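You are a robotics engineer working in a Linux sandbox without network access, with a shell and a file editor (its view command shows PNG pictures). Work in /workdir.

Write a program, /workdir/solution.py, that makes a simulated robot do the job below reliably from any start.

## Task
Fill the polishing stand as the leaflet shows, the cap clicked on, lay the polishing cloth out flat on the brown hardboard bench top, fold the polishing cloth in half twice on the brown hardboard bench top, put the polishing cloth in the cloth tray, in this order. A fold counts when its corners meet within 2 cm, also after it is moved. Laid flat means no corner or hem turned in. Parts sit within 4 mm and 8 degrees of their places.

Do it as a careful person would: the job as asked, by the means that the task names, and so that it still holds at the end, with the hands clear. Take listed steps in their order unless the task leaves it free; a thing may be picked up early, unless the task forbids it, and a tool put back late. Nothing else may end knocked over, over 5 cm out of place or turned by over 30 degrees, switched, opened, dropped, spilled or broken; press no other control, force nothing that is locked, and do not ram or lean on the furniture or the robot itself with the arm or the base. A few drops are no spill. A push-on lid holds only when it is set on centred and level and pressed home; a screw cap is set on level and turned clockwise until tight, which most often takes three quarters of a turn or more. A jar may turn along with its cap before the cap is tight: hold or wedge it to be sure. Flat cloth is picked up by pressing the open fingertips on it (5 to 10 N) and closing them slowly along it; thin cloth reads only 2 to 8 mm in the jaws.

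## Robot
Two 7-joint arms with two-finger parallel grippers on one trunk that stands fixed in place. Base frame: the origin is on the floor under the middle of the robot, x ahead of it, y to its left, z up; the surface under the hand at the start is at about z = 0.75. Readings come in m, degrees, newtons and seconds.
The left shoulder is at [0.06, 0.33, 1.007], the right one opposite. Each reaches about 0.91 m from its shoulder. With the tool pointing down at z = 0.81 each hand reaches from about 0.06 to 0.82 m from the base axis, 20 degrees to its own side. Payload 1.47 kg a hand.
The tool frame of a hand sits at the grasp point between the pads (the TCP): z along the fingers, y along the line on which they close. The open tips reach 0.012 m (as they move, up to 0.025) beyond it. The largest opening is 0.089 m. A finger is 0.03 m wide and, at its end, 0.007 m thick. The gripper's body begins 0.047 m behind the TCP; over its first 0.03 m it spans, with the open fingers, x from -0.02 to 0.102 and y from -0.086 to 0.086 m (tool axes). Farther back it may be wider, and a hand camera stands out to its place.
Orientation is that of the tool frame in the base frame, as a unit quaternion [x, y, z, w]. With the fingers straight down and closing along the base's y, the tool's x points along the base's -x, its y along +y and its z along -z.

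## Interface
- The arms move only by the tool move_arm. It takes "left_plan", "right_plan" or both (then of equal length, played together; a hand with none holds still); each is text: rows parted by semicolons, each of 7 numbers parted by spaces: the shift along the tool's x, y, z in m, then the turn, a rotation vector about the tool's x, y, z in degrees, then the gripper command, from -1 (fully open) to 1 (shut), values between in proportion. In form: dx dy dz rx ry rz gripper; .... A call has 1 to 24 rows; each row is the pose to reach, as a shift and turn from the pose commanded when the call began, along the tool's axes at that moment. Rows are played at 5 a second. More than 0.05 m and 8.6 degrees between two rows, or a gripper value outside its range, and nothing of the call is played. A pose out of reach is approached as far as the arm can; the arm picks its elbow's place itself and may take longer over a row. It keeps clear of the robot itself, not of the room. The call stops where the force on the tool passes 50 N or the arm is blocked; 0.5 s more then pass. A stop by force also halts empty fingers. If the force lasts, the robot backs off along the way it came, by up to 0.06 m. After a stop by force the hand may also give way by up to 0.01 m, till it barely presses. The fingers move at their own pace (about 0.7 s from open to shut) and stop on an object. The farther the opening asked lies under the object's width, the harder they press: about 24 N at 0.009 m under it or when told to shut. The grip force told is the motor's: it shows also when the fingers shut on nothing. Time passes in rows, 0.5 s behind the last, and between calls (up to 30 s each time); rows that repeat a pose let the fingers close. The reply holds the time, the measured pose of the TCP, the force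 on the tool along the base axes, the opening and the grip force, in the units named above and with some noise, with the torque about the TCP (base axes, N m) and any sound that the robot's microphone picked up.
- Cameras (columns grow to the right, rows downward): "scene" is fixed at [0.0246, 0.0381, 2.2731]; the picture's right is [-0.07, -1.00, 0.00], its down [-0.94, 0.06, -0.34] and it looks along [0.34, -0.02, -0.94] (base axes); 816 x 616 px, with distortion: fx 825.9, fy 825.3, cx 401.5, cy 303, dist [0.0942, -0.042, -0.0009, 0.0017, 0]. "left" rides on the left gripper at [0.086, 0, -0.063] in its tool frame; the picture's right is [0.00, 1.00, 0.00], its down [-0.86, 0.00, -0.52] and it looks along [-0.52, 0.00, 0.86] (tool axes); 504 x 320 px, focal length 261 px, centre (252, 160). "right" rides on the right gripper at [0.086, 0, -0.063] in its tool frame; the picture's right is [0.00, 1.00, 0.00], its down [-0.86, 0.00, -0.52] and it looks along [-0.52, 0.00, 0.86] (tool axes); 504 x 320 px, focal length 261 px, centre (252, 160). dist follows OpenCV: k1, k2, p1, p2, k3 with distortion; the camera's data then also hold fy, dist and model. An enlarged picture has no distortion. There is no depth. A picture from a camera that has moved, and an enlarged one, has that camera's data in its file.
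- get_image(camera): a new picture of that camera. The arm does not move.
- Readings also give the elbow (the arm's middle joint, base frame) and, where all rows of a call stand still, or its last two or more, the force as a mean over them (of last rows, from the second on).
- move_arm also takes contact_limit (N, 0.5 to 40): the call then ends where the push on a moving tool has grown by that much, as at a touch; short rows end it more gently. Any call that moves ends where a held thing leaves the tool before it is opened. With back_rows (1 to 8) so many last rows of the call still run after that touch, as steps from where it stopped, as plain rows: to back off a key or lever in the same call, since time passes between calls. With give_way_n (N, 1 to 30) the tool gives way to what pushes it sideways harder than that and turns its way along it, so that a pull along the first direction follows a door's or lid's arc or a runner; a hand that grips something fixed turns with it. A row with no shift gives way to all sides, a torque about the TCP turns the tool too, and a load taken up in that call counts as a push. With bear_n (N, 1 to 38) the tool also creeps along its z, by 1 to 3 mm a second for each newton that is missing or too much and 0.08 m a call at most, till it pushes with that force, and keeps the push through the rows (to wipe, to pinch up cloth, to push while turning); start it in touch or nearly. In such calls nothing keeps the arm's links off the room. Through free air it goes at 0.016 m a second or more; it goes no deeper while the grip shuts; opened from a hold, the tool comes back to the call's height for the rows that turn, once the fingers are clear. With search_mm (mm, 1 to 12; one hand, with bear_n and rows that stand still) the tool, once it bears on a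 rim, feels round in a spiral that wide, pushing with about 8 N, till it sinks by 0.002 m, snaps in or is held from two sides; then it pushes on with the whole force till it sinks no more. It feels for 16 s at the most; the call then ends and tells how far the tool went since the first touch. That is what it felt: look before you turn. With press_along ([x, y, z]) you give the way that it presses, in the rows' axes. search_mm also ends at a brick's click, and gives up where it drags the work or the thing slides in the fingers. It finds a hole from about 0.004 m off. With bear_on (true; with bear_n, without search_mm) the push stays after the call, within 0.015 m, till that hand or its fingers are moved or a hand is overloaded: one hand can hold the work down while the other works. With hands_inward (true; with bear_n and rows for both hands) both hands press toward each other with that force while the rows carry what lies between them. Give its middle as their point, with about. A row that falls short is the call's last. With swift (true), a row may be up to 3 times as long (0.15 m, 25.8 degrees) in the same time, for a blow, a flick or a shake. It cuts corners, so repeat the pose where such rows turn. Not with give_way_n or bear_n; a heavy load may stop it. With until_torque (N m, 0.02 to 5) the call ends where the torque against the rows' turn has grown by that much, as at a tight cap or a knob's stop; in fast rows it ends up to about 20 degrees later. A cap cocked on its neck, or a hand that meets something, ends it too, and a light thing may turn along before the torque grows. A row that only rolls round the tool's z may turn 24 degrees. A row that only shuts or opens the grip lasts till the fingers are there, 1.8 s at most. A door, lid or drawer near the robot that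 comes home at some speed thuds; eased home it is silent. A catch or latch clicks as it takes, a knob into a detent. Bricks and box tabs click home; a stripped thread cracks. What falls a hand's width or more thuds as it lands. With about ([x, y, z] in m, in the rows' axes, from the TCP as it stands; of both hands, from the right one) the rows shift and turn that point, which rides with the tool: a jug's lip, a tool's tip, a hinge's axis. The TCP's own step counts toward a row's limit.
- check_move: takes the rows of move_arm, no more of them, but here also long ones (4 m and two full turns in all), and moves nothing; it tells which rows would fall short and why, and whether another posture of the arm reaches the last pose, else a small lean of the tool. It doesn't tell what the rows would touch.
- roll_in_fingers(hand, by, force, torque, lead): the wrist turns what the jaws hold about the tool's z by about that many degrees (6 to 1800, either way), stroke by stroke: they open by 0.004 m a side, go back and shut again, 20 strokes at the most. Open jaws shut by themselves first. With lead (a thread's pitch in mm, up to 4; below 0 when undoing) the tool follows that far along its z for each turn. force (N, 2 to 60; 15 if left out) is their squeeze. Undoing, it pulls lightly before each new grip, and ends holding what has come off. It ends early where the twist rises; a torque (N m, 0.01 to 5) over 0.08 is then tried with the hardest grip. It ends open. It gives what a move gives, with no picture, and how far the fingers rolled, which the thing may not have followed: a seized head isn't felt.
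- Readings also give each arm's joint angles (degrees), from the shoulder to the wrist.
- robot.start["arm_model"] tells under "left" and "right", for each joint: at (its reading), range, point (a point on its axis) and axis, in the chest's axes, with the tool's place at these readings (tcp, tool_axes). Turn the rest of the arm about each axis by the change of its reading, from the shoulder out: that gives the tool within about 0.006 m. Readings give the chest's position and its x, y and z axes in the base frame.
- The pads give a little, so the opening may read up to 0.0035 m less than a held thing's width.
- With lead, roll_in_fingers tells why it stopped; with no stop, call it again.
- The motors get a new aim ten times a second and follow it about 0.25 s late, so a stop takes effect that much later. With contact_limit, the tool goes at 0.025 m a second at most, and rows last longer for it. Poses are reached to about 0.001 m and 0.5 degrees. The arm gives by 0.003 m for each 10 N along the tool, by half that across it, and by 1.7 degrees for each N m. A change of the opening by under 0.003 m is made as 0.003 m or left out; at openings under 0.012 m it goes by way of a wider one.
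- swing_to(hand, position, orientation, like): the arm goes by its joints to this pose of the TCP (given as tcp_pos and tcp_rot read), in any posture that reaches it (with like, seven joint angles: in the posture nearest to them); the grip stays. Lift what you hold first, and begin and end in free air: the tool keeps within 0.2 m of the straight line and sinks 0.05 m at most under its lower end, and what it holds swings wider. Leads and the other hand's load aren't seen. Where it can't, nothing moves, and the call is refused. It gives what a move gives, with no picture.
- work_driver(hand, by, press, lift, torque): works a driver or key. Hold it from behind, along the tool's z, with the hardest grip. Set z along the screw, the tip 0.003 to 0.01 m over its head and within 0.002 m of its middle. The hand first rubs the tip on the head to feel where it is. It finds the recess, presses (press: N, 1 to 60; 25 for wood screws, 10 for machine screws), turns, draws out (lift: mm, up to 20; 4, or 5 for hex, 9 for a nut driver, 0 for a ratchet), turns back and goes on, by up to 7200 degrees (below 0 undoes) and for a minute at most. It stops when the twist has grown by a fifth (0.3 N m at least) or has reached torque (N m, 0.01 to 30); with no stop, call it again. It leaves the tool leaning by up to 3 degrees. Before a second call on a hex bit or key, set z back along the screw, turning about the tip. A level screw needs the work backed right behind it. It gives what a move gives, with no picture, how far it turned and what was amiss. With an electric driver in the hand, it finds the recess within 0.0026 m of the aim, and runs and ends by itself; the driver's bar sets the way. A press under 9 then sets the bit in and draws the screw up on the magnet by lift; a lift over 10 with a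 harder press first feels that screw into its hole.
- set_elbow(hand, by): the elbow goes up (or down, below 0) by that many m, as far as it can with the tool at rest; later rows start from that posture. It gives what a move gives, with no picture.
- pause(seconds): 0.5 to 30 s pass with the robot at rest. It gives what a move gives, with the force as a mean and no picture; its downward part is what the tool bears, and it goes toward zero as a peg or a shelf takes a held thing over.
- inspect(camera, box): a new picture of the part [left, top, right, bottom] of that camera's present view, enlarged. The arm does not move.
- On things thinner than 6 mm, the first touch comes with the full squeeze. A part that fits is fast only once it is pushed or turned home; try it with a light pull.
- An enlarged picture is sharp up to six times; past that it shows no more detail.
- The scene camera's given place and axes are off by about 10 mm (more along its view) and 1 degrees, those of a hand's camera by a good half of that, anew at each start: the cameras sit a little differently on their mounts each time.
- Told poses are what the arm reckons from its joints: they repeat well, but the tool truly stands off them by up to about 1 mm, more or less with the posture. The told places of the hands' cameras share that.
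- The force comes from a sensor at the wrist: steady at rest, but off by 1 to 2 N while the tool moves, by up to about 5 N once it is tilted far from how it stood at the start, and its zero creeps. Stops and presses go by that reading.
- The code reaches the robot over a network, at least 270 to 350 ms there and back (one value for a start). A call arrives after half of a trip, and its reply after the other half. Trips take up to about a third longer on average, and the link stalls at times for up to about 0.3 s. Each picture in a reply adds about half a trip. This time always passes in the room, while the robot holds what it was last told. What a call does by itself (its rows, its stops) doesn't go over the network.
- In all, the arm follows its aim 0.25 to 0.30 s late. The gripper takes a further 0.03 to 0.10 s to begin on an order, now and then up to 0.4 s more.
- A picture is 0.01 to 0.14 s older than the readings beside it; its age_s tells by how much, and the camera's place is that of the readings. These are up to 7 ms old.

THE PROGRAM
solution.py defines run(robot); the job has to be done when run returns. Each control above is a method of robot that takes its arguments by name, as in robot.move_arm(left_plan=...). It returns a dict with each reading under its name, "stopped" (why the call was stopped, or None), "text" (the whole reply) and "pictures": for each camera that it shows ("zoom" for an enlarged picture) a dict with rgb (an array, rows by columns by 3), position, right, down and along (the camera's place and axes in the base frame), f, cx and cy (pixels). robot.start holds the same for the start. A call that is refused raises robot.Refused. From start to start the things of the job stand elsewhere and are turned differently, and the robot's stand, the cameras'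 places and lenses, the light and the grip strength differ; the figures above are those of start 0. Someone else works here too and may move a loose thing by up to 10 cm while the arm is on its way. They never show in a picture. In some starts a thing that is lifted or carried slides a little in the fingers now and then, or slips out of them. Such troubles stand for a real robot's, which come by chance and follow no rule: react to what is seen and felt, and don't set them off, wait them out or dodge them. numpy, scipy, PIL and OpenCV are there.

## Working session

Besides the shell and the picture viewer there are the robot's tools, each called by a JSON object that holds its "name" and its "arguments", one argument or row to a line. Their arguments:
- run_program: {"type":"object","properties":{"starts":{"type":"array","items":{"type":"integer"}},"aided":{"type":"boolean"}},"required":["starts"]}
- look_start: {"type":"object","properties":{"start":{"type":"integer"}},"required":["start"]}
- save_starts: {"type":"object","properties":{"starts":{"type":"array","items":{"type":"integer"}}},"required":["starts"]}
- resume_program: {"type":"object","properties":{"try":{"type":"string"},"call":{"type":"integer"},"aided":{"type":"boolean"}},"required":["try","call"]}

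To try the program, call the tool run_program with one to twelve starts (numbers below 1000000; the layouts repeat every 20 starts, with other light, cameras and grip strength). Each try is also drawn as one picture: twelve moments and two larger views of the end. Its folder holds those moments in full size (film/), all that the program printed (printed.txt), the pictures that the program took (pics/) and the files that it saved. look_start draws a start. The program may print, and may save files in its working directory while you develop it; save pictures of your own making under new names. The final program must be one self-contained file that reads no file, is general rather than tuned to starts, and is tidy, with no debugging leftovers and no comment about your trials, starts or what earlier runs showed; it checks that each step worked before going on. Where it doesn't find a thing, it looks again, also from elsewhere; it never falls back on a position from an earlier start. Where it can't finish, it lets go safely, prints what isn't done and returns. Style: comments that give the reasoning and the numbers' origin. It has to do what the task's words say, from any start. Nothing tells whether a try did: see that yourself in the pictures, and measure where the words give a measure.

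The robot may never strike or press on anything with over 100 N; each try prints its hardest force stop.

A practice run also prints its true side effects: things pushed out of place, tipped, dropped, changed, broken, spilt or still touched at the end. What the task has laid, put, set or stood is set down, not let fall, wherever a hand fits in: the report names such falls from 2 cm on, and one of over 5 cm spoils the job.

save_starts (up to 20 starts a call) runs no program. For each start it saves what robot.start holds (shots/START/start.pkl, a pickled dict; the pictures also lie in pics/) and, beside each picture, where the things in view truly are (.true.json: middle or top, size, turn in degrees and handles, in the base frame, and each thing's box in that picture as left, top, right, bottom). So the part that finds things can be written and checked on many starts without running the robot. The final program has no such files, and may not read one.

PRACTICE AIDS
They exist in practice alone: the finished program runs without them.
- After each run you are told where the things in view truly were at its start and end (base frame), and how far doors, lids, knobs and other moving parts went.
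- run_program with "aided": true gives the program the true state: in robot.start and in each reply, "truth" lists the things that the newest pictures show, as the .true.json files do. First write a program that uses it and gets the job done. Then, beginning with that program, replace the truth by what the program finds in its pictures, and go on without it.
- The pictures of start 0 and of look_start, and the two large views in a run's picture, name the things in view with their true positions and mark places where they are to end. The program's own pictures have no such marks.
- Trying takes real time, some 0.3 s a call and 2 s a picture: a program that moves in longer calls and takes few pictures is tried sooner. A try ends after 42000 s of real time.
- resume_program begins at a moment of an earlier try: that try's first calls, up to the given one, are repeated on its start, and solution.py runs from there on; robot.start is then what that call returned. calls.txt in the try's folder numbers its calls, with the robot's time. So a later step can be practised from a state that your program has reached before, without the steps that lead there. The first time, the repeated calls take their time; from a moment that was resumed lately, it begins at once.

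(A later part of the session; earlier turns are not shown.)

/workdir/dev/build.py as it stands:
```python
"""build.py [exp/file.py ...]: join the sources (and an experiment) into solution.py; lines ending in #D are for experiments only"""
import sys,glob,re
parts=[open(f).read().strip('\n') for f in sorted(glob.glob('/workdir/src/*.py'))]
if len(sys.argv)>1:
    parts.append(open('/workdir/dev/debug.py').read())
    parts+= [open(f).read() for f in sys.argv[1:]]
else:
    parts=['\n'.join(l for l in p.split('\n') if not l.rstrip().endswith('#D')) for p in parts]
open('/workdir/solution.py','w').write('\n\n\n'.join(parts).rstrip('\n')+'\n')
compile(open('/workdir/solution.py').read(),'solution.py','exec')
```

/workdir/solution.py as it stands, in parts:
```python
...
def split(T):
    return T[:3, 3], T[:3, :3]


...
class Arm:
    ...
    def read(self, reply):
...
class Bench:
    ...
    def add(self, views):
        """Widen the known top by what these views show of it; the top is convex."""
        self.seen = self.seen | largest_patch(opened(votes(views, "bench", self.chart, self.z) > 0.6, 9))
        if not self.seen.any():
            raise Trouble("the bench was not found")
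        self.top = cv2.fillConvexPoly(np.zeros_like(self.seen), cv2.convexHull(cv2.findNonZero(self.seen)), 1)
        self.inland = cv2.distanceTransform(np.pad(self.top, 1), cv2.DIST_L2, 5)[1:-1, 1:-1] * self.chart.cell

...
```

```bash
cd /workdir; python3 dev/build.py; wc -l solution.py; python3 -m pyflakes solution.py 2>&1 | head; grep -nE '#D|debug|truth|log\(|open\(|pickle|np\.save|imwrite' solution.py | head; cp solution.py dev/solution_110.py; rm -rf dev/src_bak_110; cp -r src dev/src_bak_110; ls dev; sed -n 1,60p solution.py; cat src/90_run.py
```

```text
3130 solution.py
python3.13: No module named pyflakes
498:        r, g, b = cv2.split(np.log((rgb + 6) / (self.bench + 6)))
626:    red, blue = np.log(rgb[:, 0] / rgb[:, 1]), np.log(rgb[:, 2] / rgb[:, 1])
630:        brown &= np.abs(red + blue - math.log(known[0] * known[2] / known[1] ** 2)) < 0.07
2423:    grey = np.log(view.rgb.astype(np.float32) + 8).mean(axis=2)
build.py
cl.sh
curl.py
curl2.py
cycles.py
debug.py
ed.py
fake.py
fake2.py
fake3.py
fake4.py
fake5.py
fake6.py
fake7.py
fake8.py
felt.py
flats.pkl
g.sh
hem.py
hs.sh
kin.py
last.sh
lastn.sh
layouts.pkl
lg.sh
load.py
looks.py
mont.py
pick.py
queue.txt
real.py
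rela.py
relb.py
relc.py
reld.py
rele.py
relf.py
relg.py
relief.py
relm.py
res.sh
rp.py
rucks.py
seq.py
short.sh
solution_106.py
solution_110.py
src_bak_0130
src_bak_0310
src_bak_0500
src_bak_0800
src_bak_106
src_bak_110
src_bak_1400
src_bak_2100
state
state.py
t_cal.py
t_col.py
t_ears.py
t_fallen.py
t_flaps.py
t_fold.py
t_geo.py
t_geo2.py
t_grip.py
t_hold.py
t_ov.py
t_pairs.py
t_parts.py
t_reach.py
t_room.py
t_x.py
tab.py
tab2.py
tips.py
tops.sh
tray0.py
tray1.py
tray2.py
tray3.py
trays.pkl
win.py
z.sh
import copy
import itertools
import math
import re
from functools import cached_property

import cv2
import numpy as np
from scipy import ndimage, optimize, spatial
from scipy.spatial.transform import Rotation

# ----------------------------------------------------------------------------
# Motion
# ----------------------------------------------------------------------------

OPEN = 0.089            # largest opening of a gripper, m
FINGER_HALF = 0.015     # half a finger's width
ROW_STEP = 0.048        # just under the 0.05 m that a row may travel
ROW_TURN = 8.3          # just under the 8.6 degrees that a row may turn
MAX_ROWS = 24
CAMERA_LEAN = 31.1      # a hand camera looks this many degrees off the fingers
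STRAIGHT = 40           # with the elbow bent by fewer degrees the arm is as good as straight
SWING_HEIGHT = 0.98     # a swing may sink by 0.05 m and still passes over all that stands on the bench
SHORT = "an arm fell short"
X, Y = np.eye(2)
UP = np.array([0.0, 0.0, 1.0])


class Trouble(Exception):
    """A step did not work; the message says which."""


def tip_reach(opening):
    """How far the fingertips stand beyond the TCP.

    The fingers ride on 0.055 m links, which gives the 0.012 m (open) to
    0.025 m that the robot's description states.
    """
    return math.sqrt(0.055 ** 2 - (opening / 2 - 0.009) ** 2) - 0.030


def finger_boxes(opening):
    """The fingers as boxes (low, high) in the tool frame, measured from a side view.

    A finger is 0.007 m thick over its last 0.011 m and 0.012 m up to 0.04 m
    from its tip; above that its links flare outward.
    """
    tip, half, boxes = tip_reach(opening), opening / 2, []
    for low, high, inner, outer in ((0.0, 0.011, 0.0, 0.007), (0.011, 0.040, 0.0, 0.012),
                                    (0.040, 0.047, -0.004, 0.021), (0.047, 0.054, -0.008, 0.033),
                                    (0.054, 0.075, -0.008, 0.048)):
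        for side in (-1, 1):
            y = sorted((side * (half + inner), side * (half + outer)))
            boxes.append(([-0.016, y[0], tip - high], [0.016, y[1], tip - low]))
    return boxes


def hand_boxes(opening):
    """Fingers with their links, palm, camera and wrist as boxes, from the description and side views."""
    links = min(opening / 2 + 0.048, 0.086)
# ----------------------------------------------------------------------------
# The job
# ----------------------------------------------------------------------------

STEPS = ["filling the stand", "laying the cloth flat", "folding it twice", "putting it in the tray"]


class Job:
    """The steps in their order; `done` counts those that have been seen to have worked."""

    def __init__(self, robot):
        self.rig, self.bench = Rig(robot), Bench()
        self.done = 0

    def fill_stand(self):
        """Returns the cloth's place of work beside the filled stand."""
        rig = self.rig
        rig.swing(rig.right, at(rig.right.shoulder + [0.29, -0.02], 1.1), tool(0))
        kit = Kit(rig, self.bench)
        kit.begin()
        Filler(kit).fill()
        self.done = 1
        place = Workplace(rig, self.bench, kit.stand, kit.rigid())
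        place.begin()
        return place

    def do_cloth(self, place):
        """Lay out, fold and put away; a fold that is or comes undone is begun again from the flat cloth."""
        while self.done < len(STEPS):
            self.done = 1
            outline = Spreader(place).flatten()
            self.done = 2
            outline = Folder(place).twice(outline)
            if outline:
                self.done = 3
                self.done += Stower(place).put_away(outline)

    def clear_hands(self):
        """Set down whatever a hand still holds, and take both up out of the way."""
        rig = self.rig
        for arm in rig.arms:
            if arm.grip < 0.002 < arm.width:
                rig.go(arm, at(arm.p, self.bench.z), step=0.005, contact_limit=3)
                rig.set_grip(arm, min(arm.width + 0.02, OPEN), 2)
            rig.go(arm, arm.drawn_in(at(arm.p, max(arm.p[2], self.bench.z + 0.2)), arm.R), step=0.02)
        for arm in rig.arms:
            rig.park(arm)


def run(robot):
    job = Job(robot)
    try:
        job.do_cloth(job.fill_stand())
    except (Trouble, robot.Refused) as trouble:
        print("Stopped because %s. Not done: %s." % (trouble, ", ".join(STEPS[job.done:])))
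    job.clear_hands()
```

```bash
cd /workdir; cat > dev/lint.py <<'E'
import ast, builtins, sys, re, symtable
src=open('solution.py').read()
tree=ast.parse(src)
top=set()
for n in tree.body:
    if isinstance(n,(ast.FunctionDef,ast.ClassDef)): top.add(n.name)
    elif isinstance(n,ast.Assign):
        for t in n.targets:
            for m in ast.walk(t):
                if isinstance(m,ast.Name): top.add(m.id)
    elif isinstance(n,(ast.Import,ast.ImportFrom)):
        for a in n.names: top.add((a.asname or a.name).split('.')[0])
def walk(t):
    for s in t.get_symbols():
        if s.is_global() and s.is_referenced() and s.get_name() not in top and not hasattr(builtins,s.get_name()): print('UNBOUND',s.get_name(),t.get_name())
        if t.get_type()=='function' and s.is_local() and s.is_assigned() and not s.is_referenced() and not s.get_name().startswith('_'):
            def used(tt):
                return any((s.get_name() in [x.get_name() for x in c.get_symbols()]) or used(c) for c in tt.get_children())
            if not used(t): print('unused local',s.get_name(),t.get_name())
        if t.get_type()=='function' and s.is_parameter() and not s.is_referenced() and s.get_name() not in('self','_'):
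            def used(tt):
                return any((s.get_name() in [x.get_name() for x in c.get_symbols()]) or used(c) for c in tt.get_children())
            if not used(t): print('unused param',s.get_name(),t.get_name())
    for c in t.get_children(): walk(c)
walk(symtable.symtable(src,'s','exec'))
names=[n.id for n in ast.walk(tree) if isinstance(n,ast.Name) and isinstance(n.ctx,ast.Load)]
attrs=[n.attr for n in ast.walk(tree) if isinstance(n,ast.Attribute) and isinstance(n.ctx,ast.Load)]
for t in top:
    if t not in names and t!='run': print('unused top',t)
for c in tree.body:
    if isinstance(c,ast.ClassDef):
        for f in c.body:
            if isinstance(f,ast.FunctionDef) and not f.name.startswith('__') and f.name not in attrs: print('unused method',c.name,f.name)
st={n.attr for n in ast.walk(tree) if isinstance(n,ast.Attribute) and isinstance(n.ctx,ast.Store)}
for a in st:
    if a not in attrs: print('attr never read',a)
print('max line',max(len(l) for l in src.split('\n')))
for i,l in enumerate(src.split('\n')):
    if re.search(r'\b(trial|start \d|runs? showed|earlier run|layout \d|TODO|XXX)\b',l): print(i+1,l)
E
python3 dev/lint.py; grep -n 'print(' solution.py
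```

```text
UNBOUND colour top
UNBOUND y top
UNBOUND xy top
unused param .0 genexpr
unused param .0 genexpr
unused param .0 genexpr
unused param .0 genexpr
unused param .0 genexpr
unused param .0 genexpr
unused local done follow
unused param rows stay
unused local width travel
unused local top travel
unused param .0 genexpr
unused param .0 genexpr
unused param xy rectangle
unused param half_x rectangle
unused param half_y rectangle
unused param z rectangle
unused param .0 genexpr
unused local outlines edges
unused local eye edges
unused param .0 genexpr
unused param xy lathe
unused local now misfit
unused local strip colour_match
unused param .0 genexpr
unused param .0 genexpr
unused param slack best_pose
unused param reaches best_pose
unused param axes best_pose
unused local shade find_standing
unused param shape fallen_poses
unused param middle fallen_poses
unused param .0 genexpr
unused param .0 genexpr
unused param without rigid
unused param turned overview
unused local middle close_views
unused local load find_stand
unused local cloth find_parts
unused local free find_parts
unused local rest find_parts
unused param .0 genexpr
unused param .0 genexpr
unused param .0 genexpr
unused param .0 genexpr
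unused local distance screened
unused local points examine
unused param .0 genexpr
unused param .0 genexpr
unused param .0 genexpr
unused param cost swinging_grasps
unused local rig set_aside
unused param .0 genexpr
unused param .0 genexpr
unused local way corners
unused param .0 genexpr
unused param .0 genexpr
unused param .0 genexpr
unused param .0 genexpr
unused param .0 genexpr
unused param other toward
unused param share toward
unused param count blended
unused param opening poses
unused param .0 genexpr
unused local roll hem_grips
unused param .0 genexpr
unused param .0 genexpr
unused param opening glide
unused local ways glide
unused param .0 genexpr
unused local level slide
unused param .0 genexpr
unused param inwards pinch
unused param spots take
unused param .0 genexpr
unused local most leave
unused param .0 genexpr
unused param T sides_of
unused local turned search_tray
unused local stop push_tray
unused local middle choose_site
unused param .0 genexpr
unused local gained in_place
unused local stop swivel
unused param .0 genexpr
unused local points tip_height
unused param .0 genexpr
unused param outline heights
unused param level heights
unused param depth heights
unused param opening hand_for
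unused local yaw hand_for
unused local level ruck
unused local brushed flatten
unused param .0 genexpr
unused param .0 genexpr
unused param .0 genexpr
unused param .0 genexpr
unused param stuck spread_plans
unused local start lays
unused local hang lays
unused local stop spread
unused local half spread
unused param .0 genexpr
unused local spin pull
unused local goals pull
unused param .0 genexpr
unused local middle mid_grips
unused param .0 genexpr
unused param .0 genexpr
unused local middle skew
unused param .0 genexpr
unused param .0 genexpr
unused param .0 genexpr
unused param .0 genexpr
unused local pose take_pair
unused param R carry
unused local held carry
unused local end carry
unused param .0 genexpr
unused param .0 genexpr
unused param .0 genexpr
unused param .0 genexpr
max line 136
3129:        print("Stopped because %s. Not done: %s." % (trouble, ", ".join(STEPS[job.done:])))
```

```bash
cd /workdir; cat > dev/lint2.py <<'E'
import ast
tree=ast.parse(open('solution.py').read())
for f in ast.walk(tree):
    if isinstance(f,ast.FunctionDef):
        loads={n.id for n in ast.walk(f) if isinstance(n,ast.Name) and isinstance(n.ctx,ast.Load)}
        stores={n.id for n in ast.walk(f) if isinstance(n,ast.Name) and isinstance(n.ctx,ast.Store)}
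        ps={a.arg for a in f.args.args+f.args.kwonlyargs}
        u=[s for s in (stores|ps)-loads if s not in('self','_')]
        if u: print(f.name,f.lineno,u)
E
python3 dev/lint2.py; grep -n 'def top' solution.py; awk 'length>120' solution.py | wc -l
```

```text
set_aside 1664 ['rig']
push_tray 2284 ['stop']
in_place 2346 ['gained']
swivel 2381 ['stop']
spread 2637 ['stop']
mid_grips 2771 ['middle']
skew 2830 ['middle']
2469:    def top_tip(self, outline, out, level):
44
```

{"name": "run_program", "arguments": {
  "starts": [409,406,408,404,417,413,400,401,415,419,414,402]
}}

```text
start 409: the program ran to its end; ended at 2486 s after 1160 calls; force stops 0; side effects: none; picture: runs/110_start409/film.png
truly, at the start (base frame, m): compound bar middle [0.46, 0.356, 0.78], turned -104.0 degrees; compound bar middle [0.46, 0.477, 0.78], turned -99.0 degrees; compound bar middle [0.506, 0.641, 0.78], turned -2.0 degrees; compound bar middle [0.496, 0.572, 0.78], turned -88.0 degrees; felt wheel middle [0.31, 0.32, 0.76], turned 52.0 degrees; felt wheel middle [0.36, 0.219, 0.76], turned 109.0 degrees; felt wheel middle [0.413, 0.553, 0.76], turned 13.0 degrees; felt wheel middle [0.418, 0.653, 0.76], turned 35.0 degrees; alloy polish middle [0.36, 0.406, 0.795], turned -174.0 degrees; polish cap middle [0.621, 0.308, 0.758], turned -57.0 degrees; polishing cloth middle [0.459, 0.151, 0.768], its own corners [[0.523, 0.228, 0.751], [0.534, 0.099, 0.751], [0.503, 0.04, 0.756], [0.3, 0.167, 0.751]], 38% lying open; brown hardboard bench top top [0.65, 0.16, 0.75], turned -90.0 degrees; polish tray top [0.474, -0.081, 0.754], turned -88.0 degrees; cloth tray middle [0.474, -0.081, 0.765], turned -88.0 degrees; polishing stand middle [0.585,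 0.495, 0.769], turned -90.0 degrees; leaflet middle [0.824, 0.452, 0.883], turned -100.0 degrees
truly, at the end (base frame, m): compound bar middle [0.617, 0.585, 0.788], turned -90.0 degrees; compound bar middle [0.616, 0.544, 0.788], turned 0.0 degrees; compound bar middle [0.616, 0.5, 0.788], turned 90.0 degrees; compound bar middle [0.616, 0.458, 0.788], turned 0.0 degrees; felt wheel middle [0.55, 0.413, 0.768], turned 90.0 degrees; felt wheel middle [0.551, 0.523, 0.768], turned 100.0 degrees; felt wheel middle [0.55, 0.468, 0.768], turned 30.0 degrees; felt wheel middle [0.551, 0.576, 0.768], turned 29.0 degrees; alloy polish middle [0.615, 0.409, 0.803], turned -130.0 degrees; polish cap middle [0.615, 0.409, 0.844], turned -69.0 degrees; polishing cloth middle [0.475, -0.111, 0.76], its own corners [[0.531, -0.032, 0.771], [0.539, -0.027, 0.755], [0.536, -0.028, 0.759], [0.536, -0.025, 0.76]], 25% lying open; brown hardboard bench top top [0.65, 0.16, 0.75], turned -90.0 degrees; polish tray top [0.475, -0.111, 0.754], turned -86.0 degrees; polishing stand middle [0.585, 0.495, 0.769], turned -90.0 degrees

start 406: the program ran to its end; ended at 852 s after 408 calls; force stops 0; side effects: none; picture: runs/110_start406/film.png
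truly, at the start (base frame, m): compound bar middle [0.348, 0.623, 0.78], turned -122.0 degrees; compound bar middle [0.427, 0.589, 0.78], turned 112.0 degrees; compound bar middle [0.408, 0.483, 0.78], turned 10.0 degrees; compound bar middle [0.413, 0.437, 0.78], turned 6.0 degrees; felt wheel middle [0.525, 0.611, 0.76], turned -13.0 degrees; felt wheel middle [0.499, 0.687, 0.76], turned 5.0 degrees; felt wheel middle [0.485, 0.492, 0.76], turned -177.0 degrees; felt wheel middle [0.451, 0.374, 0.76], turned -154.0 degrees; alloy polish middle [0.36, 0.356, 0.795], turned 46.0 degrees; polish cap middle [0.655, 0.755, 0.758], turned 175.0 degrees; polishing cloth middle [0.516, 0.191, 0.768], its own corners [[0.612, 0.216, 0.756], [0.615, 0.12, 0.751], [0.533, 0.084, 0.751], [0.367, 0.232, 0.751]], 34% lying open; brown hardboard bench top top [0.7, 0.21, 0.75], turned -90.0 degrees; polish tray top [0.621, -0.076, 0.754], turned -86.0 degrees; cloth tray middle [0.621, -0.076, 0.765], turned -86.0 degrees
truly, at the end (base frame, m): compound bar middle [0.669, 0.636, 0.788], turned 180.0 degrees; compound bar middle [0.668, 0.593, 0.788], turned 180.0 degrees; compound bar middle [0.668, 0.55, 0.788], turned 0.0 degrees; compound bar middle [0.668, 0.51, 0.788], turned 90.0 degrees; felt wheel middle [0.601, 0.464, 0.768], turned 40.0 degrees; felt wheel middle [0.602, 0.573, 0.768], turned -39.0 degrees; felt wheel middle [0.601, 0.519, 0.768], turned -158.0 degrees; felt wheel middle [0.602, 0.627, 0.768], turned -127.0 degrees; alloy polish middle [0.665, 0.46, 0.803], turned 103.0 degrees; polish cap middle [0.665, 0.46, 0.844], turned 131.0 degrees; polishing cloth middle [0.63, -0.094, 0.759], its own corners [[0.564, -0.023, 0.76], [0.564, -0.011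, 0.76], [0.565, -0.013, 0.758], [0.561, -0.013, 0.755]], 25% lying open; brown hardboard bench top top [0.7, 0.21, 0.75], turned -90.0 degrees; polish tray top [0.623, -0.103, 0.754], turned -85.0 degrees; polishing stand middle [0.635, 0.546, 0.769], turned -90.0 degrees

start 408: the program ran to its end; ended at 973 s after 433 calls; force stops 0; side effects: none; picture: runs/110_start408/film.png
truly, at the start (base frame, m): compound bar middle [0.407, 0.577, 0.78], turned -81.0 degrees; compound bar middle [0.487, 0.552, 0.78], turned 59.0 degrees; compound bar middle [0.435, 0.62, 0.78], turned 92.0 degrees; compound bar middle [0.397, 0.401, 0.78], turned -20.0 degrees; felt wheel middle [0.393, 0.299, 0.76], turned -91.0 degrees; felt wheel middle [0.611, 0.309, 0.76], turned 108.0 degrees; felt wheel middle [0.53, 0.635, 0.76], turned -146.0 degrees; felt wheel middle [0.496, 0.415, 0.76], turned 5.0 degrees; alloy polish middle [0.521, 0.774, 0.795], turned 166.0 degrees; polish cap middle [0.497, 0.486, 0.758], turned -84.0 degrees; polishing cloth middle [0.531, 0.24, 0.773], its own corners [[0.626, 0.276, 0.751], [0.586, 0.175, 0.751], [0.517, 0.133, 0.751], [0.406, 0.276, 0.751]], 29% lying open; brown hardboard bench top top [0.7, 0.21, 0.75], turned -90.0 degrees; polish tray top [0.46, -0.071, 0.754], turned -92.0 degrees; cloth tray middle [0.46, -0.071, 0.765], turned -92.0 degrees; polishing stand middle [0.635, 0.545, 0.769], turned -90.0 degrees
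truly, at the end (base frame, m): compound bar middle [0.672, 0.628, 0.788], turned -92.0 degrees; compound bar middle [0.67, 0.585, 0.788], turned 88.0 degrees; compound bar middle [0.668, 0.543, 0.788], turned 177.0 degrees; compound bar middle [0.666, 0.5, 0.788], turned 88.0 degrees; felt wheel middle [0.605, 0.621, 0.768], turned -93.0 degrees; felt wheel middle [0.598, 0.46, 0.768], turned 158.0 degrees; felt wheel middle [0.6, 0.514, 0.768], turned -146.0 degrees; felt wheel middle [0.602, 0.567, 0.768], turned -5.0 degrees; alloy polish middle [0.662, 0.451, 0.803], turned -177.0 degrees; polish cap middle [0.662, 0.451, 0.844], turned -91.0 degrees; polishing cloth middle [0.456, -0.094, 0.761], its own corners [[0.519, -0.013, 0.761], [0.518, -0.009, 0.756], [0.508, -0.009, 0.757], [0.524, -0.013, 0.755]], 25% lying open; brown hardboard bench top top [0.7, 0.21, 0.75], turned -90.0 degrees; polish tray top [0.459, -0.097, 0.754], turned -92.0 degrees; polishing stand middle [0.635, 0.538, 0.769], turned -92.0 degrees

start 404: the program ran to its end; ended at 1746 s after 783 calls; force stops 0; side effects: none; picture: runs/110_start404/film.png
truly, at the start (base frame, m): compound bar middle [0.535, 0.431, 0.78], turned 11.0 degrees; compound bar middle [0.511, 0.178, 0.78], turned 107.0 degrees; compound bar middle [0.482, 0.462, 0.78], turned 161.0 degrees; compound bar middle [0.547, 0.593, 0.78], turned 132.0 degrees; felt wheel middle [0.382, 0.402, 0.76], turned -179.0 degrees; felt wheel middle [0.622, 0.232, 0.76], turned 112.0 degrees; felt wheel middle [0.452, 0.255, 0.76], turned -80.0 degrees; felt wheel middle [0.378, 0.173, 0.76], turned 38.0 degrees; alloy polish middle [0.353, 0.624, 0.795], turned -27.0 degrees; polish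 cap middle [0.43, 0.508, 0.758], turned 141.0 degrees; polishing cloth middle [0.555, 0.031, 0.765], its own corners [[0.668, 0.053, 0.751], [0.664, -0.047, 0.751], [0.544, -0.092, 0.756], [0.413, 0.08, 0.751]], 38% lying open; brown hardboard bench top top [0.7, 0.06, 0.75], turned -90.0 degrees; polish tray top [0.619, -0.285, 0.754], turned -111.0 degrees; polishing stand middle [0.635, 0.395, 0.769], turned -90.0 degrees
truly, at the end (base frame, m): compound bar middle [0.676, 0.484, 0.788], turned -2.0 degrees; compound bar middle [0.676, 0.44, 0.788], turned -92.0 degrees; compound bar middle [0.673, 0.398, 0.788], turned -93.0 degrees; compound bar middle [0.673, 0.357, 0.788], turned 179.0 degrees; felt wheel middle [0.607, 0.367, 0.768], turned -155.0 degrees; felt wheel middle [0.604, 0.313, 0.768], turned -96.0 degrees; felt wheel middle [0.61, 0.475, 0.768], turned -62.0 degrees; felt wheel middle [0.608, 0.421, 0.768], turned 44.0 degrees; alloy polish middle [0.669, 0.306, 0.803], turned -134.0 degrees; polish cap middle [0.669, 0.306, 0.844], turned 108.0 degrees; polishing cloth middle [0.631, -0.279, 0.76], its own corners [[0.594, -0.183, 0.766], [0.6, -0.182, 0.755], [0.597, -0.181, 0.757], [0.595, -0.18, 0.758]], 25% lying open; brown hardboard bench top top [0.7, 0.06, 0.75], turned -90.0 degrees; polish tray top [0.619, -0.285, 0.754], turned -111.0 degrees; polishing stand middle [0.641, 0.394, 0.769], turned -92.0 degrees; cloth tray middle [0.619, -0.285, 0.765], turned -111.0 degrees

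start 417: the program ran to its end; ended at 1036 s after 459 calls; force stops 0; side effects: none; picture: runs/110_start417/film.png
truly, at the start (base frame, m): compound bar middle [0.586, 0.358, 0.78], turned -7.0 degrees; compound bar middle [0.41, 0.544, 0.78], turned 149.0 degrees; compound bar middle [0.568, 0.488, 0.78], turned 112.0 degrees; compound bar middle [0.531, 0.309, 0.78], turned -156.0 degrees; felt wheel middle [0.439, 0.435, 0.76], turned 137.0 degrees; felt wheel middle [0.614, 0.226, 0.76], turned -83.0 degrees; felt wheel middle [0.403, 0.179, 0.76], turned 118.0 degrees; felt wheel middle [0.518, 0.185, 0.76], turned 65.0 degrees; alloy polish middle [0.509, 0.408, 0.795], turned -85.0 degrees; polish cap middle [0.561, 0.594, 0.758], turned -78.0 degrees; polishing cloth middle [0.585, 0.097, 0.772], its own corners [[0.683, 0.113, 0.751], [0.63, 0.017, 0.751], [0.592, 0.004, 0.751], [0.459, 0.139, 0.751]], 28% lying open; brown hardboard bench top top [0.75, 0.06, 0.75], turned -90.0 degrees; polish tray top [0.706, -0.192, 0.754], turned -96.0 degrees; cloth tray middle [0.706, -0.192, 0.765], turned -96.0 degrees
truly, at the end (base frame, m): compound bar middle [0.717, 0.48, 0.788], turned -1.0 degrees; compound bar middle [0.716, 0.438, 0.788], turned 180.0 degrees; compound bar middle [0.716, 0.396, 0.788], turned 179.0 degrees; compound bar middle [0.715, 0.354, 0.788], turned -90.0 degrees; felt wheel middle [0.649, 0.31, 0.768], turned 71.0 degrees; felt wheel middle [0.651, 0.364, 0.768], turned -24.0 degrees; felt wheel middle [0.65, 0.418, 0.768], turned 147.0 degrees; felt wheel middle [0.651, 0.473, 0.768], turned 11.0 degrees; alloy polish middle [0.713, 0.305, 0.803], turned -149.0 degrees; polish cap middle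 [0.713, 0.305, 0.844], turned -104.0 degrees; polishing cloth middle [0.699, -0.215, 0.76], its own corners [[0.643, -0.128, 0.757], [0.64, -0.13, 0.758], [0.644, -0.132, 0.761], [0.639, -0.127, 0.755]], 25% lying open; brown hardboard bench top top [0.75, 0.06, 0.75], turned -90.0 degrees; polish tray top [0.704, -0.218, 0.754], turned -96.0 degrees

start 413: the program ran to its end; ended at 2260 s after 1073 calls; force stops 0; side effects: none; picture: runs/110_start413/film.png
truly, at the start (base frame, m): compound bar middle [0.438, 0.307, 0.78], turned -90.0 degrees; compound bar middle [0.347, 0.318, 0.78], turned 100.0 degrees; compound bar middle [0.322, 0.478, 0.78], turned 45.0 degrees; compound bar middle [0.292, 0.403, 0.78], turned -77.0 degrees; felt wheel middle [0.413, 0.559, 0.76], turned -140.0 degrees; felt wheel middle [0.359, 0.641, 0.76], turned 60.0 degrees; felt wheel middle [0.368, 0.38, 0.76], turned 15.0 degrees; felt wheel middle [0.281, 0.314, 0.76], turned 156.0 degrees; alloy polish middle [0.41, 0.486, 0.795], turned -91.0 degrees; polish cap middle [0.366, 0.22, 0.758], turned -41.0 degrees; polishing cloth middle [0.433, 0.028, 0.766], its own corners [[0.536, 0.059, 0.751], [0.513, -0.034, 0.751], [0.443, -0.087, 0.751], [0.288, 0.041, 0.751]], 34% lying open; brown hardboard bench top top [0.6, 0.06, 0.75], turned -90.0 degrees; polish tray top [0.465, -0.278, 0.754], turned -63.0 degrees; polishing stand middle [0.535, 0.395, 0.769], turned -90.0 degrees; leaflet middle [0.776, 0.364, 0.883], turned -107.0 degrees; cloth tray middle [0.465, -0.278, 0.765], turned -63.0 degrees
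truly, at the end (base frame, m): compound bar middle [0.565, 0.484, 0.788], turned -89.0 degrees; compound bar middle [0.566, 0.442, 0.788], turned -179.0 degrees; compound bar middle [0.567, 0.4, 0.788], turned 91.0 degrees; compound bar middle [0.568, 0.358, 0.788], turned 1.0 degrees; felt wheel middle [0.502, 0.312, 0.768], turned -89.0 degrees; felt wheel middle [0.501, 0.366, 0.768], turned 80.0 degrees; felt wheel middle [0.5, 0.474, 0.768], turned 26.0 degrees; felt wheel middle [0.501, 0.42, 0.768], turned 26.0 degrees; alloy polish middle [0.567, 0.309, 0.803], turned -174.0 degrees; polish cap middle [0.567, 0.309, 0.844], turned -43.0 degrees; polishing cloth middle [0.475, -0.28, 0.761], its own corners [[0.5, -0.178, 0.765], [0.507, -0.179, 0.755], [0.513, -0.187, 0.757], [0.513, -0.189, 0.755]], 26% lying open; brown hardboard bench top top [0.6, 0.06, 0.75], turned -90.0 degrees; polish tray top [0.465, -0.278, 0.754], turned -63.0 degrees; polishing stand middle [0.535, 0.394, 0.769], turned -89.0 degrees; cloth tray middle [0.465, -0.278, 0.765], turned -63.0 degrees

start 400: the program ran to its end; ended at 1240 s after 569 calls; force stops 0; side effects: none; picture: runs/110_start400/film.png
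truly, at the start (base frame, m): compound bar middle [0.443, 0.532, 0.78], turned 78.0 degrees; compound bar middle [0.61, 0.577, 0.78], turned 37.0 degrees; compound bar middle [0.295, 0.249, 0.78], turned -43.0 degrees; compound bar middle [0.41, 0.584, 0.78], turned -8.0 degrees; felt wheel middle [0.456, 0.146, 0.76], turned 99.0 degrees; felt wheel middle [0.425, 0.282, 0.76], turned 175.0 degrees; felt wheel middle [0.496, 0.576, 0.76], turned 18.0 degrees; felt wheel middle [0.351, 0.187, 0.76], turned -30.0 degrees; alloy polish middle [0.394, 0.403, 0.795], turned 81.0 degrees; polish cap middle [0.323, 0.332, 0.758], turned -37.0 degrees; polishing cloth middle [0.49, 0.036, 0.77], its own corners [[0.58, 0.094, 0.751], [0.581, -0.023, 0.751], [0.522, -0.059, 0.751], [0.341, 0.056, 0.751]], 32% lying open; brown hardboard bench top top [0.65, 0.01, 0.75], turned -90.0 degrees; polish tray top [0.58, -0.373, 0.754], turned -126.0 degrees; polishing stand middle [0.585, 0.345, 0.769], turned -90.0 degrees
truly, at the end (base frame, m): compound bar middle [0.618, 0.439, 0.788], turned 89.0 degrees; compound bar middle [0.618, 0.396, 0.788], turned 90.0 degrees; compound bar middle [0.618, 0.354, 0.788], turned 90.0 degrees; compound bar middle [0.618, 0.311, 0.788], turned -90.0 degrees; felt wheel middle [0.551, 0.321, 0.768], turned 169.0 degrees; felt wheel middle [0.553, 0.375, 0.768], turned -177.0 degrees; felt wheel middle [0.552, 0.43, 0.768], turned 10.0 degrees; felt wheel middle [0.55, 0.267, 0.768], turned 42.0 degrees; alloy polish middle [0.616, 0.262, 0.803], turned 4.0 degrees; polish cap middle [0.616, 0.262, 0.844], turned -34.0 degrees; polishing cloth middle [0.569, -0.377, 0.759], its own corners [[0.548, -0.274, 0.757], [0.547, -0.274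, 0.755], [0.554, -0.282, 0.764], [0.552, -0.272, 0.757]], 26% lying open; brown hardboard bench top top [0.65, 0.01, 0.75], turned -90.0 degrees; polish tray top [0.58, -0.373, 0.754], turned -126.0 degrees; cloth tray middle [0.58, -0.373, 0.765], turned -126.0 degrees; polishing stand middle [0.586, 0.348, 0.769], turned -90.0 degrees

start 401: the program ran to its end; ended at 2003 s after 926 calls; force stops 0; side effects: none; picture: runs/110_start401/film.png
truly, at the start (base frame, m): compound bar middle [0.376, 0.166, 0.78], turned -146.0 degrees; compound bar middle [0.352, 0.261, 0.78], turned -15.0 degrees; compound bar middle [0.415, 0.364, 0.78], turned 7.0 degrees; compound bar middle [0.334, 0.339, 0.78], turned -82.0 degrees; felt wheel middle [0.334, 0.4, 0.76], turned 29.0 degrees; felt wheel middle [0.576, 0.568, 0.76], turned -122.0 degrees; felt wheel middle [0.481, 0.323, 0.76], turned -30.0 degrees; felt wheel middle [0.473, 0.439, 0.76], turned 69.0 degrees; alloy polish middle [0.477, 0.153, 0.795], turned 115.0 degrees; polish cap middle [0.325, 0.131, 0.758], turned 166.0 degrees; polishing cloth middle [0.536, 0.006, 0.769], its own corners [[0.611, 0.093, 0.751], [0.608, -0.05, 0.751], [0.563, -0.114, 0.751], [0.379, 0.035, 0.751]], 36% lying open; brown hardboard bench top top [0.65, 0.01, 0.75], turned -90.0 degrees; polish tray top [0.428, -0.293, 0.754], turned -99.0 degrees; cloth tray middle [0.428, -0.293, 0.765], turned -99.0 degrees; polishing stand middle [0.585, 0.345, 0.769], turned -90.0 degrees
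truly, at the end (base frame, m): compound bar middle [0.626, 0.435, 0.788], turned 178.0 degrees; compound bar middle [0.623, 0.393, 0.788], turned 89.0 degrees; compound bar middle [0.622, 0.351, 0.788], turned 88.0 degrees; compound bar middle [0.621, 0.309, 0.788], turned 88.0 degrees; felt wheel middle [0.553, 0.266, 0.768], turned -78.0 degrees; felt wheel middle [0.555, 0.32, 0.768], turned -100.0 degrees; felt wheel middle [0.557, 0.375, 0.768], turned -24.0 degrees; felt wheel middle [0.558, 0.428, 0.768], turned 65.0 degrees; alloy polish middle [0.618, 0.26, 0.803], turned 80.0 degrees; polish cap middle [0.618, 0.26, 0.844], turned 124.0 degrees; polishing cloth middle [0.425, -0.279, 0.76], its own corners [[0.503, -0.21, 0.767], [0.506, -0.212, 0.758], [0.506, -0.213, 0.757], [0.503, -0.214, 0.755]], 26% lying open; brown hardboard bench top top [0.65, 0.01, 0.75], turned -90.0 degrees; polish tray top [0.428, -0.293, 0.754], turned -99.0 degrees; cloth tray middle [0.428, -0.293, 0.765], turned -99.0 degrees; polishing stand middle [0.59, 0.347, 0.769], turned -92.0 degrees

start 415: the program ran to its end; ended at 1069 s after 498 calls; force stops 0; side effects: none; picture: runs/110_start415/film.png
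truly, at the start (base frame, m): compound bar middle [0.279, 0.45, 0.78], turned -176.0 degrees; compound bar middle [0.435, 0.383, 0.78], turned 17.0 degrees; compound bar middle [0.313, 0.347, 0.78], turned -71.0 degrees; compound bar middle [0.426, 0.254, 0.78], turned -132.0 degrees; felt wheel middle [0.504, 0.512, 0.76], turned 179.0 degrees; felt wheel middle [0.558, 0.113, 0.76], turned -154.0 degrees; felt wheel middle [0.317, 0.272, 0.76], turned -82.0 degrees; felt wheel middle [0.37, 0.379, 0.76], turned -164.0 degrees; alloy polish middle [0.31, 0.12, 0.795], turned 35.0 degrees; polish cap middle [0.44, 0.565, 0.758], turned -136.0 degrees; polishing cloth middle [0.486, -0.035, 0.77], its own corners [[0.562, 0.034, 0.751], [0.602, -0.061, 0.751], [0.501, -0.171, 0.771], [0.363, 0.015, 0.751]], 36% lying open; brown hardboard bench top top [0.6, 0.01, 0.75], turned -90.0 degrees; polish tray top [0.538, -0.281, 0.754], turned -70.0 degrees; cloth tray middle [0.538, -0.281, 0.765], turned -70.0 degrees; polishing stand middle [0.535, 0.345, 0.769], turned -90.0 degrees; leaflet middle [0.763, 0.248, 0.883], turned -88.0 degrees
truly, at the end (base frame, m): compound bar middle [0.568, 0.437, 0.788], turned -179.0 degrees; compound bar middle [0.569, 0.394, 0.788], turned 90.0 degrees; compound bar middle [0.57, 0.353, 0.788], turned 1.0 degrees; compound bar middle [0.571, 0.311, 0.788], turned -180.0 degrees; felt wheel middle [0.503, 0.373, 0.768], turned 163.0 degrees; felt wheel middle [0.503, 0.265, 0.768], turned 92.0 degrees; felt wheel middle [0.502, 0.427, 0.768], turned -56.0 degrees; felt wheel middle [0.503, 0.319, 0.768], turned -131.0 degrees; alloy polish middle [0.568, 0.261, 0.803], turned 21.0 degrees; polish cap middle [0.568, 0.261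, 0.844], turned 177.0 degrees; polishing cloth middle [0.534, -0.288, 0.759], its own corners [[0.575, -0.193, 0.759], [0.57, -0.192, 0.755], [0.564, -0.189, 0.766], [0.567, -0.188, 0.762]], 27% lying open; brown hardboard bench top top [0.6, 0.01, 0.75], turned -90.0 degrees; polish tray top [0.546, -0.306, 0.754], turned -70.0 degrees; polishing stand middle [0.537, 0.347, 0.769], turned -90.0 degrees; cloth tray middle [0.546, -0.306, 0.765], turned -70.0 degrees

start 419: the program ran to its end; ended at 826 s after 396 calls; force stops 0; side effects: none; picture: runs/110_start419/film.png
truly, at the start (base frame, m): compound bar middle [0.55, 0.543, 0.78], turned -8.0 degrees; compound bar middle [0.305, 0.213, 0.78], turned 46.0 degrees; compound bar middle [0.398, 0.193, 0.78], turned 40.0 degrees; compound bar middle [0.274, 0.264, 0.78], turned 65.0 degrees; felt wheel middle [0.405, 0.256, 0.76], turned 162.0 degrees; felt wheel middle [0.378, 0.542, 0.76], turned -130.0 degrees; felt wheel middle [0.274, 0.461, 0.76], turned 86.0 degrees; felt wheel middle [0.409, 0.353, 0.76], turned -154.0 degrees; alloy polish middle [0.343, 0.454, 0.795], turned -44.0 degrees; polish cap middle [0.323, 0.337, 0.758], turned -80.0 degrees; polishing cloth middle [0.443, 0.037, 0.77], its own corners [[0.526, 0.095, 0.751], [0.534, -0.018, 0.751], [0.471, -0.085, 0.751], [0.29, 0.097, 0.751]], 39% lying open; brown hardboard bench top top [0.6, 0.06, 0.75], turned -90.0 degrees; polish tray top [0.471, -0.352, 0.754], turned -75.0 degrees; polishing stand middle [0.535, 0.395, 0.769], turned -90.0 degrees; cloth tray middle [0.471, -0.352, 0.765], turned -75.0 degrees
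truly, at the end (base frame, m): compound bar middle [0.569, 0.486, 0.788], turned -93.0 degrees; compound bar middle [0.567, 0.444, 0.788], turned 177.0 degrees; compound bar middle [0.565, 0.401, 0.788], turned 178.0 degrees; compound bar middle [0.564, 0.36, 0.788], turned 178.0 degrees; felt wheel middle [0.5, 0.426, 0.768], turned 179.0 degrees; felt wheel middle [0.502, 0.479, 0.768], turned -144.0 degrees; felt wheel middle [0.496, 0.318, 0.768], turned 43.0 degrees; felt wheel middle [0.498, 0.371, 0.768], turned -121.0 degrees; alloy polish middle [0.559, 0.31, 0.803], turned -6.0 degrees; polish cap middle [0.559, 0.31, 0.844], turned -68.0 degrees; polishing cloth middle [0.463, -0.343, 0.759], its own corners [[0.5, -0.245, 0.761], [0.503, -0.24, 0.757], [0.492, -0.253, 0.763], [0.497, -0.248, 0.762]], 27% lying open; brown hardboard bench top top [0.6, 0.06, 0.75], turned -90.0 degrees; polish tray top [0.471, -0.352, 0.754], turned -75.0 degrees; cloth tray middle [0.471, -0.352, 0.765], turned -75.0 degrees; polishing stand middle [0.533, 0.397, 0.769], turned -92.0 degrees

start 414: the program ran to its end; ended at 1178 s after 512 calls; force stops 0; side effects: none; picture: runs/110_start414/film.png
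truly, at the start (base frame, m): compound bar middle [0.483, 0.456, 0.78], turned 9.0 degrees; compound bar middle [0.408, 0.452, 0.78], turned 157.0 degrees; compound bar middle [0.314, 0.564, 0.78], turned -60.0 degrees; compound bar middle [0.482, 0.386, 0.78], turned -170.0 degrees; felt wheel middle [0.572, 0.162, 0.76], turned -57.0 degrees; felt wheel middle [0.342, 0.12, 0.76], turned -87.0 degrees; felt wheel middle [0.34, 0.391, 0.76], turned -102.0 degrees; felt wheel middle [0.429, 0.249, 0.76], turned 16.0 degrees; alloy polish middle [0.432, 0.349, 0.795], turned -85.0 degrees; polish cap middle [0.439, 0.187, 0.758], turned -88.0 degrees; polishing cloth middle [0.52, 0.007, 0.768], its own corners [[0.615, 0.067, 0.751], [0.624, -0.048, 0.751], [0.53, -0.135, 0.751], [0.375, 0.064, 0.751]], 39% lying open; brown hardboard bench top top [0.65, 0.01, 0.75], turned -90.0 degrees; polish tray top [0.59, -0.394, 0.754], turned -63.0 degrees; polishing stand middle [0.585, 0.345, 0.769], turned -90.0 degrees; cloth tray middle [0.59, -0.394, 0.765], turned -63.0 degrees
truly, at the end (base frame, m): compound bar middle [0.624, 0.43, 0.788], turned -2.0 degrees; compound bar middle [0.621, 0.388, 0.788], turned -92.0 degrees; compound bar middle [0.621, 0.345, 0.788], turned 88.0 degrees; compound bar middle [0.619, 0.304, 0.788], turned 88.0 degrees; felt wheel middle [0.556, 0.369, 0.768], turned -83.0 degrees; felt wheel middle [0.557, 0.423, 0.768], turned -158.0 degrees; felt wheel middle [0.55, 0.261, 0.768], turned 142.0 degrees; felt wheel middle [0.553, 0.314, 0.768], turned 88.0 degrees; alloy polish middle [0.615, 0.254, 0.803], turned -155.0 degrees; polish cap middle [0.615, 0.254, 0.844], turned -128.0 degrees; polishing cloth middle [0.591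, -0.394, 0.76], its own corners [[0.617, -0.293, 0.764], [0.62, -0.292, 0.756], [0.618, -0.296, 0.756], [0.62, -0.298, 0.755]], 26% lying open; brown hardboard bench top top [0.65, 0.01, 0.75], turned -90.0 degrees; cloth tray middle [0.59, -0.394, 0.765], turned -63.0 degrees; polishing stand middle [0.588, 0.341, 0.769], turned -92.0 degrees

start 402: the program ran to its end; ended at 1962 s after 877 calls; force stops 0; side effects: none; picture: runs/110_start402/film.png
truly, at the start (base frame, m): compound bar middle [0.384, 0.306, 0.78], turned 156.0 degrees; compound bar middle [0.293, 0.133, 0.78], turned -13.0 degrees; compound bar middle [0.417, 0.435, 0.78], turned -173.0 degrees; compound bar middle [0.439, 0.339, 0.78], turned 47.0 degrees; felt wheel middle [0.284, 0.351, 0.76], turned 2.0 degrees; felt wheel middle [0.262, 0.441, 0.76], turned 70.0 degrees; felt wheel middle [0.357, 0.238, 0.76], turned 174.0 degrees; felt wheel middle [0.421, 0.231, 0.76], turned 72.0 degrees; polish cap middle [0.362, 0.391, 0.758], turned -22.0 degrees; polishing cloth middle [0.411, 0.026, 0.769], its own corners [[0.511, 0.065, 0.751], [0.498, -0.041, 0.751], [0.397, -0.094, 0.751], [0.267, 0.09, 0.751]], 34% lying open; brown hardboard bench top top [0.6, 0.06, 0.75], turned -90.0 degrees; polish tray top [0.493, -0.309, 0.754], turned -114.0 degrees; polishing stand middle [0.535, 0.395, 0.769], turned -90.0 degrees; leaflet middle [0.741, 0.331, 0.883], turned -96.0 degrees; cloth tray middle [0.493, -0.309, 0.765], turned -114.0 degrees
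truly, at the end (base frame, m): compound bar middle [0.571, 0.481, 0.788], turned 177.0 degrees; compound bar middle [0.569, 0.439, 0.788], turned 88.0 degrees; compound bar middle [0.567, 0.396, 0.788], turned -92.0 degrees; compound bar middle [0.565, 0.354, 0.788], turned 177.0 degrees; felt wheel middle [0.504, 0.475, 0.768], turned 18.0 degrees; felt wheel middle [0.497, 0.312, 0.768], turned 87.0 degrees; felt wheel middle [0.502, 0.42, 0.768], turned -170.0 degrees; felt wheel middle [0.499, 0.367, 0.768], turned 129.0 degrees; alloy polish middle [0.56, 0.305, 0.803], turned 82.0 degrees; polish cap middle [0.56, 0.305, 0.844], turned -21.0 degrees; polishing cloth middle [0.502, -0.301, 0.759], its own corners [[0.479, -0.205, 0.769], [0.472, -0.202, 0.768], [0.473, -0.202, 0.763], [0.476, -0.2, 0.755]], 26% lying open; brown hardboard bench top top [0.6, 0.06, 0.75], turned -90.0 degrees; polish tray top [0.493, -0.309, 0.754], turned -114.0 degrees; polishing stand middle [0.535, 0.392, 0.769], turned -93.0 degrees; cloth tray middle [0.493, -0.309, 0.765], turned -114.0 degrees; leaflet middle [0.741, 0.331, 0.883], turned -96.0 degrees
```

```bash
cd /workdir; python3 - <<'E'
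import numpy as np, itertools
C={409:[[0.531,-0.032,0.771],[0.539,-0.027,0.755],[0.536,-0.028,0.759],[0.536,-0.025,0.76]],
406:[[0.564,-0.023,0.76],[0.564,-0.011,0.76],[0.565,-0.013,0.758],[0.561,-0.013,0.755]],
408:[[0.519,-0.013,0.761],[0.518,-0.009,0.756],[0.508,-0.009,0.757],[0.524,-0.013,0.755]],
404:[[0.594,-0.183,0.766],[0.6,-0.182,0.755],[0.597,-0.181,0.757],[0.595,-0.18,0.758]],
417:[[0.643,-0.128,0.757],[0.64,-0.13,0.758],[0.644,-0.132,0.761],[0.639,-0.127,0.755]],
413:[[0.5,-0.178,0.765],[0.507,-0.179,0.755],[0.513,-0.187,0.757],[0.513,-0.189,0.755]],
400:[[0.548,-0.274,0.757],[0.547,-0.274,0.755],[0.554,-0.282,0.764],[0.552,-0.272,0.757]],
401:[[0.503,-0.21,0.767],[0.506,-0.212,0.758],[0.506,-0.213,0.757],[0.503,-0.214,0.755]],
415:[[0.575,-0.193,0.759],[0.57,-0.192,0.755],[0.564,-0.189,0.766],[0.567,-0.188,0.762]],
419:[[0.5,-0.245,0.761],[0.503,-0.24,0.757],[0.492,-0.253,0.763],[0.497,-0.248,0.762]],
414:[[0.617,-0.293,0.764],[0.62,-0.292,0.756],[0.618,-0.296,0.756],[0.62,-0.298,0.755]],
402:[[0.479,-0.205,0.769],[0.472,-0.202,0.768],[0.473,-0.202,0.763],[0.476,-0.2,0.755]]}
for k,c in C.items():
    c=np.array(c); print(k, 'largest corner gap %.1f mm'%(1000*max(np.linalg.norm(a-b) for a,b in itertools.combinations(c,2))))
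E
for d in runs/110_start*; do echo "$d: [$(cat $d/printed.txt | head -3)]"; done; ls runs/110_start409 runs/110_start409/film
```

```text
409 largest corner gap 18.6 mm
406 largest corner gap 12.0 mm
408 largest corner gap 16.6 mm
404 largest corner gap 12.6 mm
417 largest corner gap 9.3 mm
413 largest corner gap 19.7 mm
400 largest corner gap 13.9 mm
401 largest corner gap 12.6 mm
415 largest corner gap 13.6 mm
419 largest corner gap 18.1 mm
414 largest corner gap 10.7 mm
402 largest corner gap 15.2 mm
runs/110_start400: []
runs/110_start401: []
runs/110_start402: []
runs/110_start404: []
runs/110_start406: []
runs/110_start408: []
runs/110_start409: []
runs/110_start413: []
runs/110_start414: []
runs/110_start415: []
runs/110_start417: []
runs/110_start419: []
runs/110_start409:
calls.txt
film
film.png
pics
printed.txt
solution.py

runs/110_start409/film:
00_0s.png
01_67s.png
02_138s.png
03_222s.png
04_349s.png
05_544s.png
06_888s.png
07_1102s.png
08_1362s.png
09_1680s.png
10_2073s.png
11_2486s.png
```

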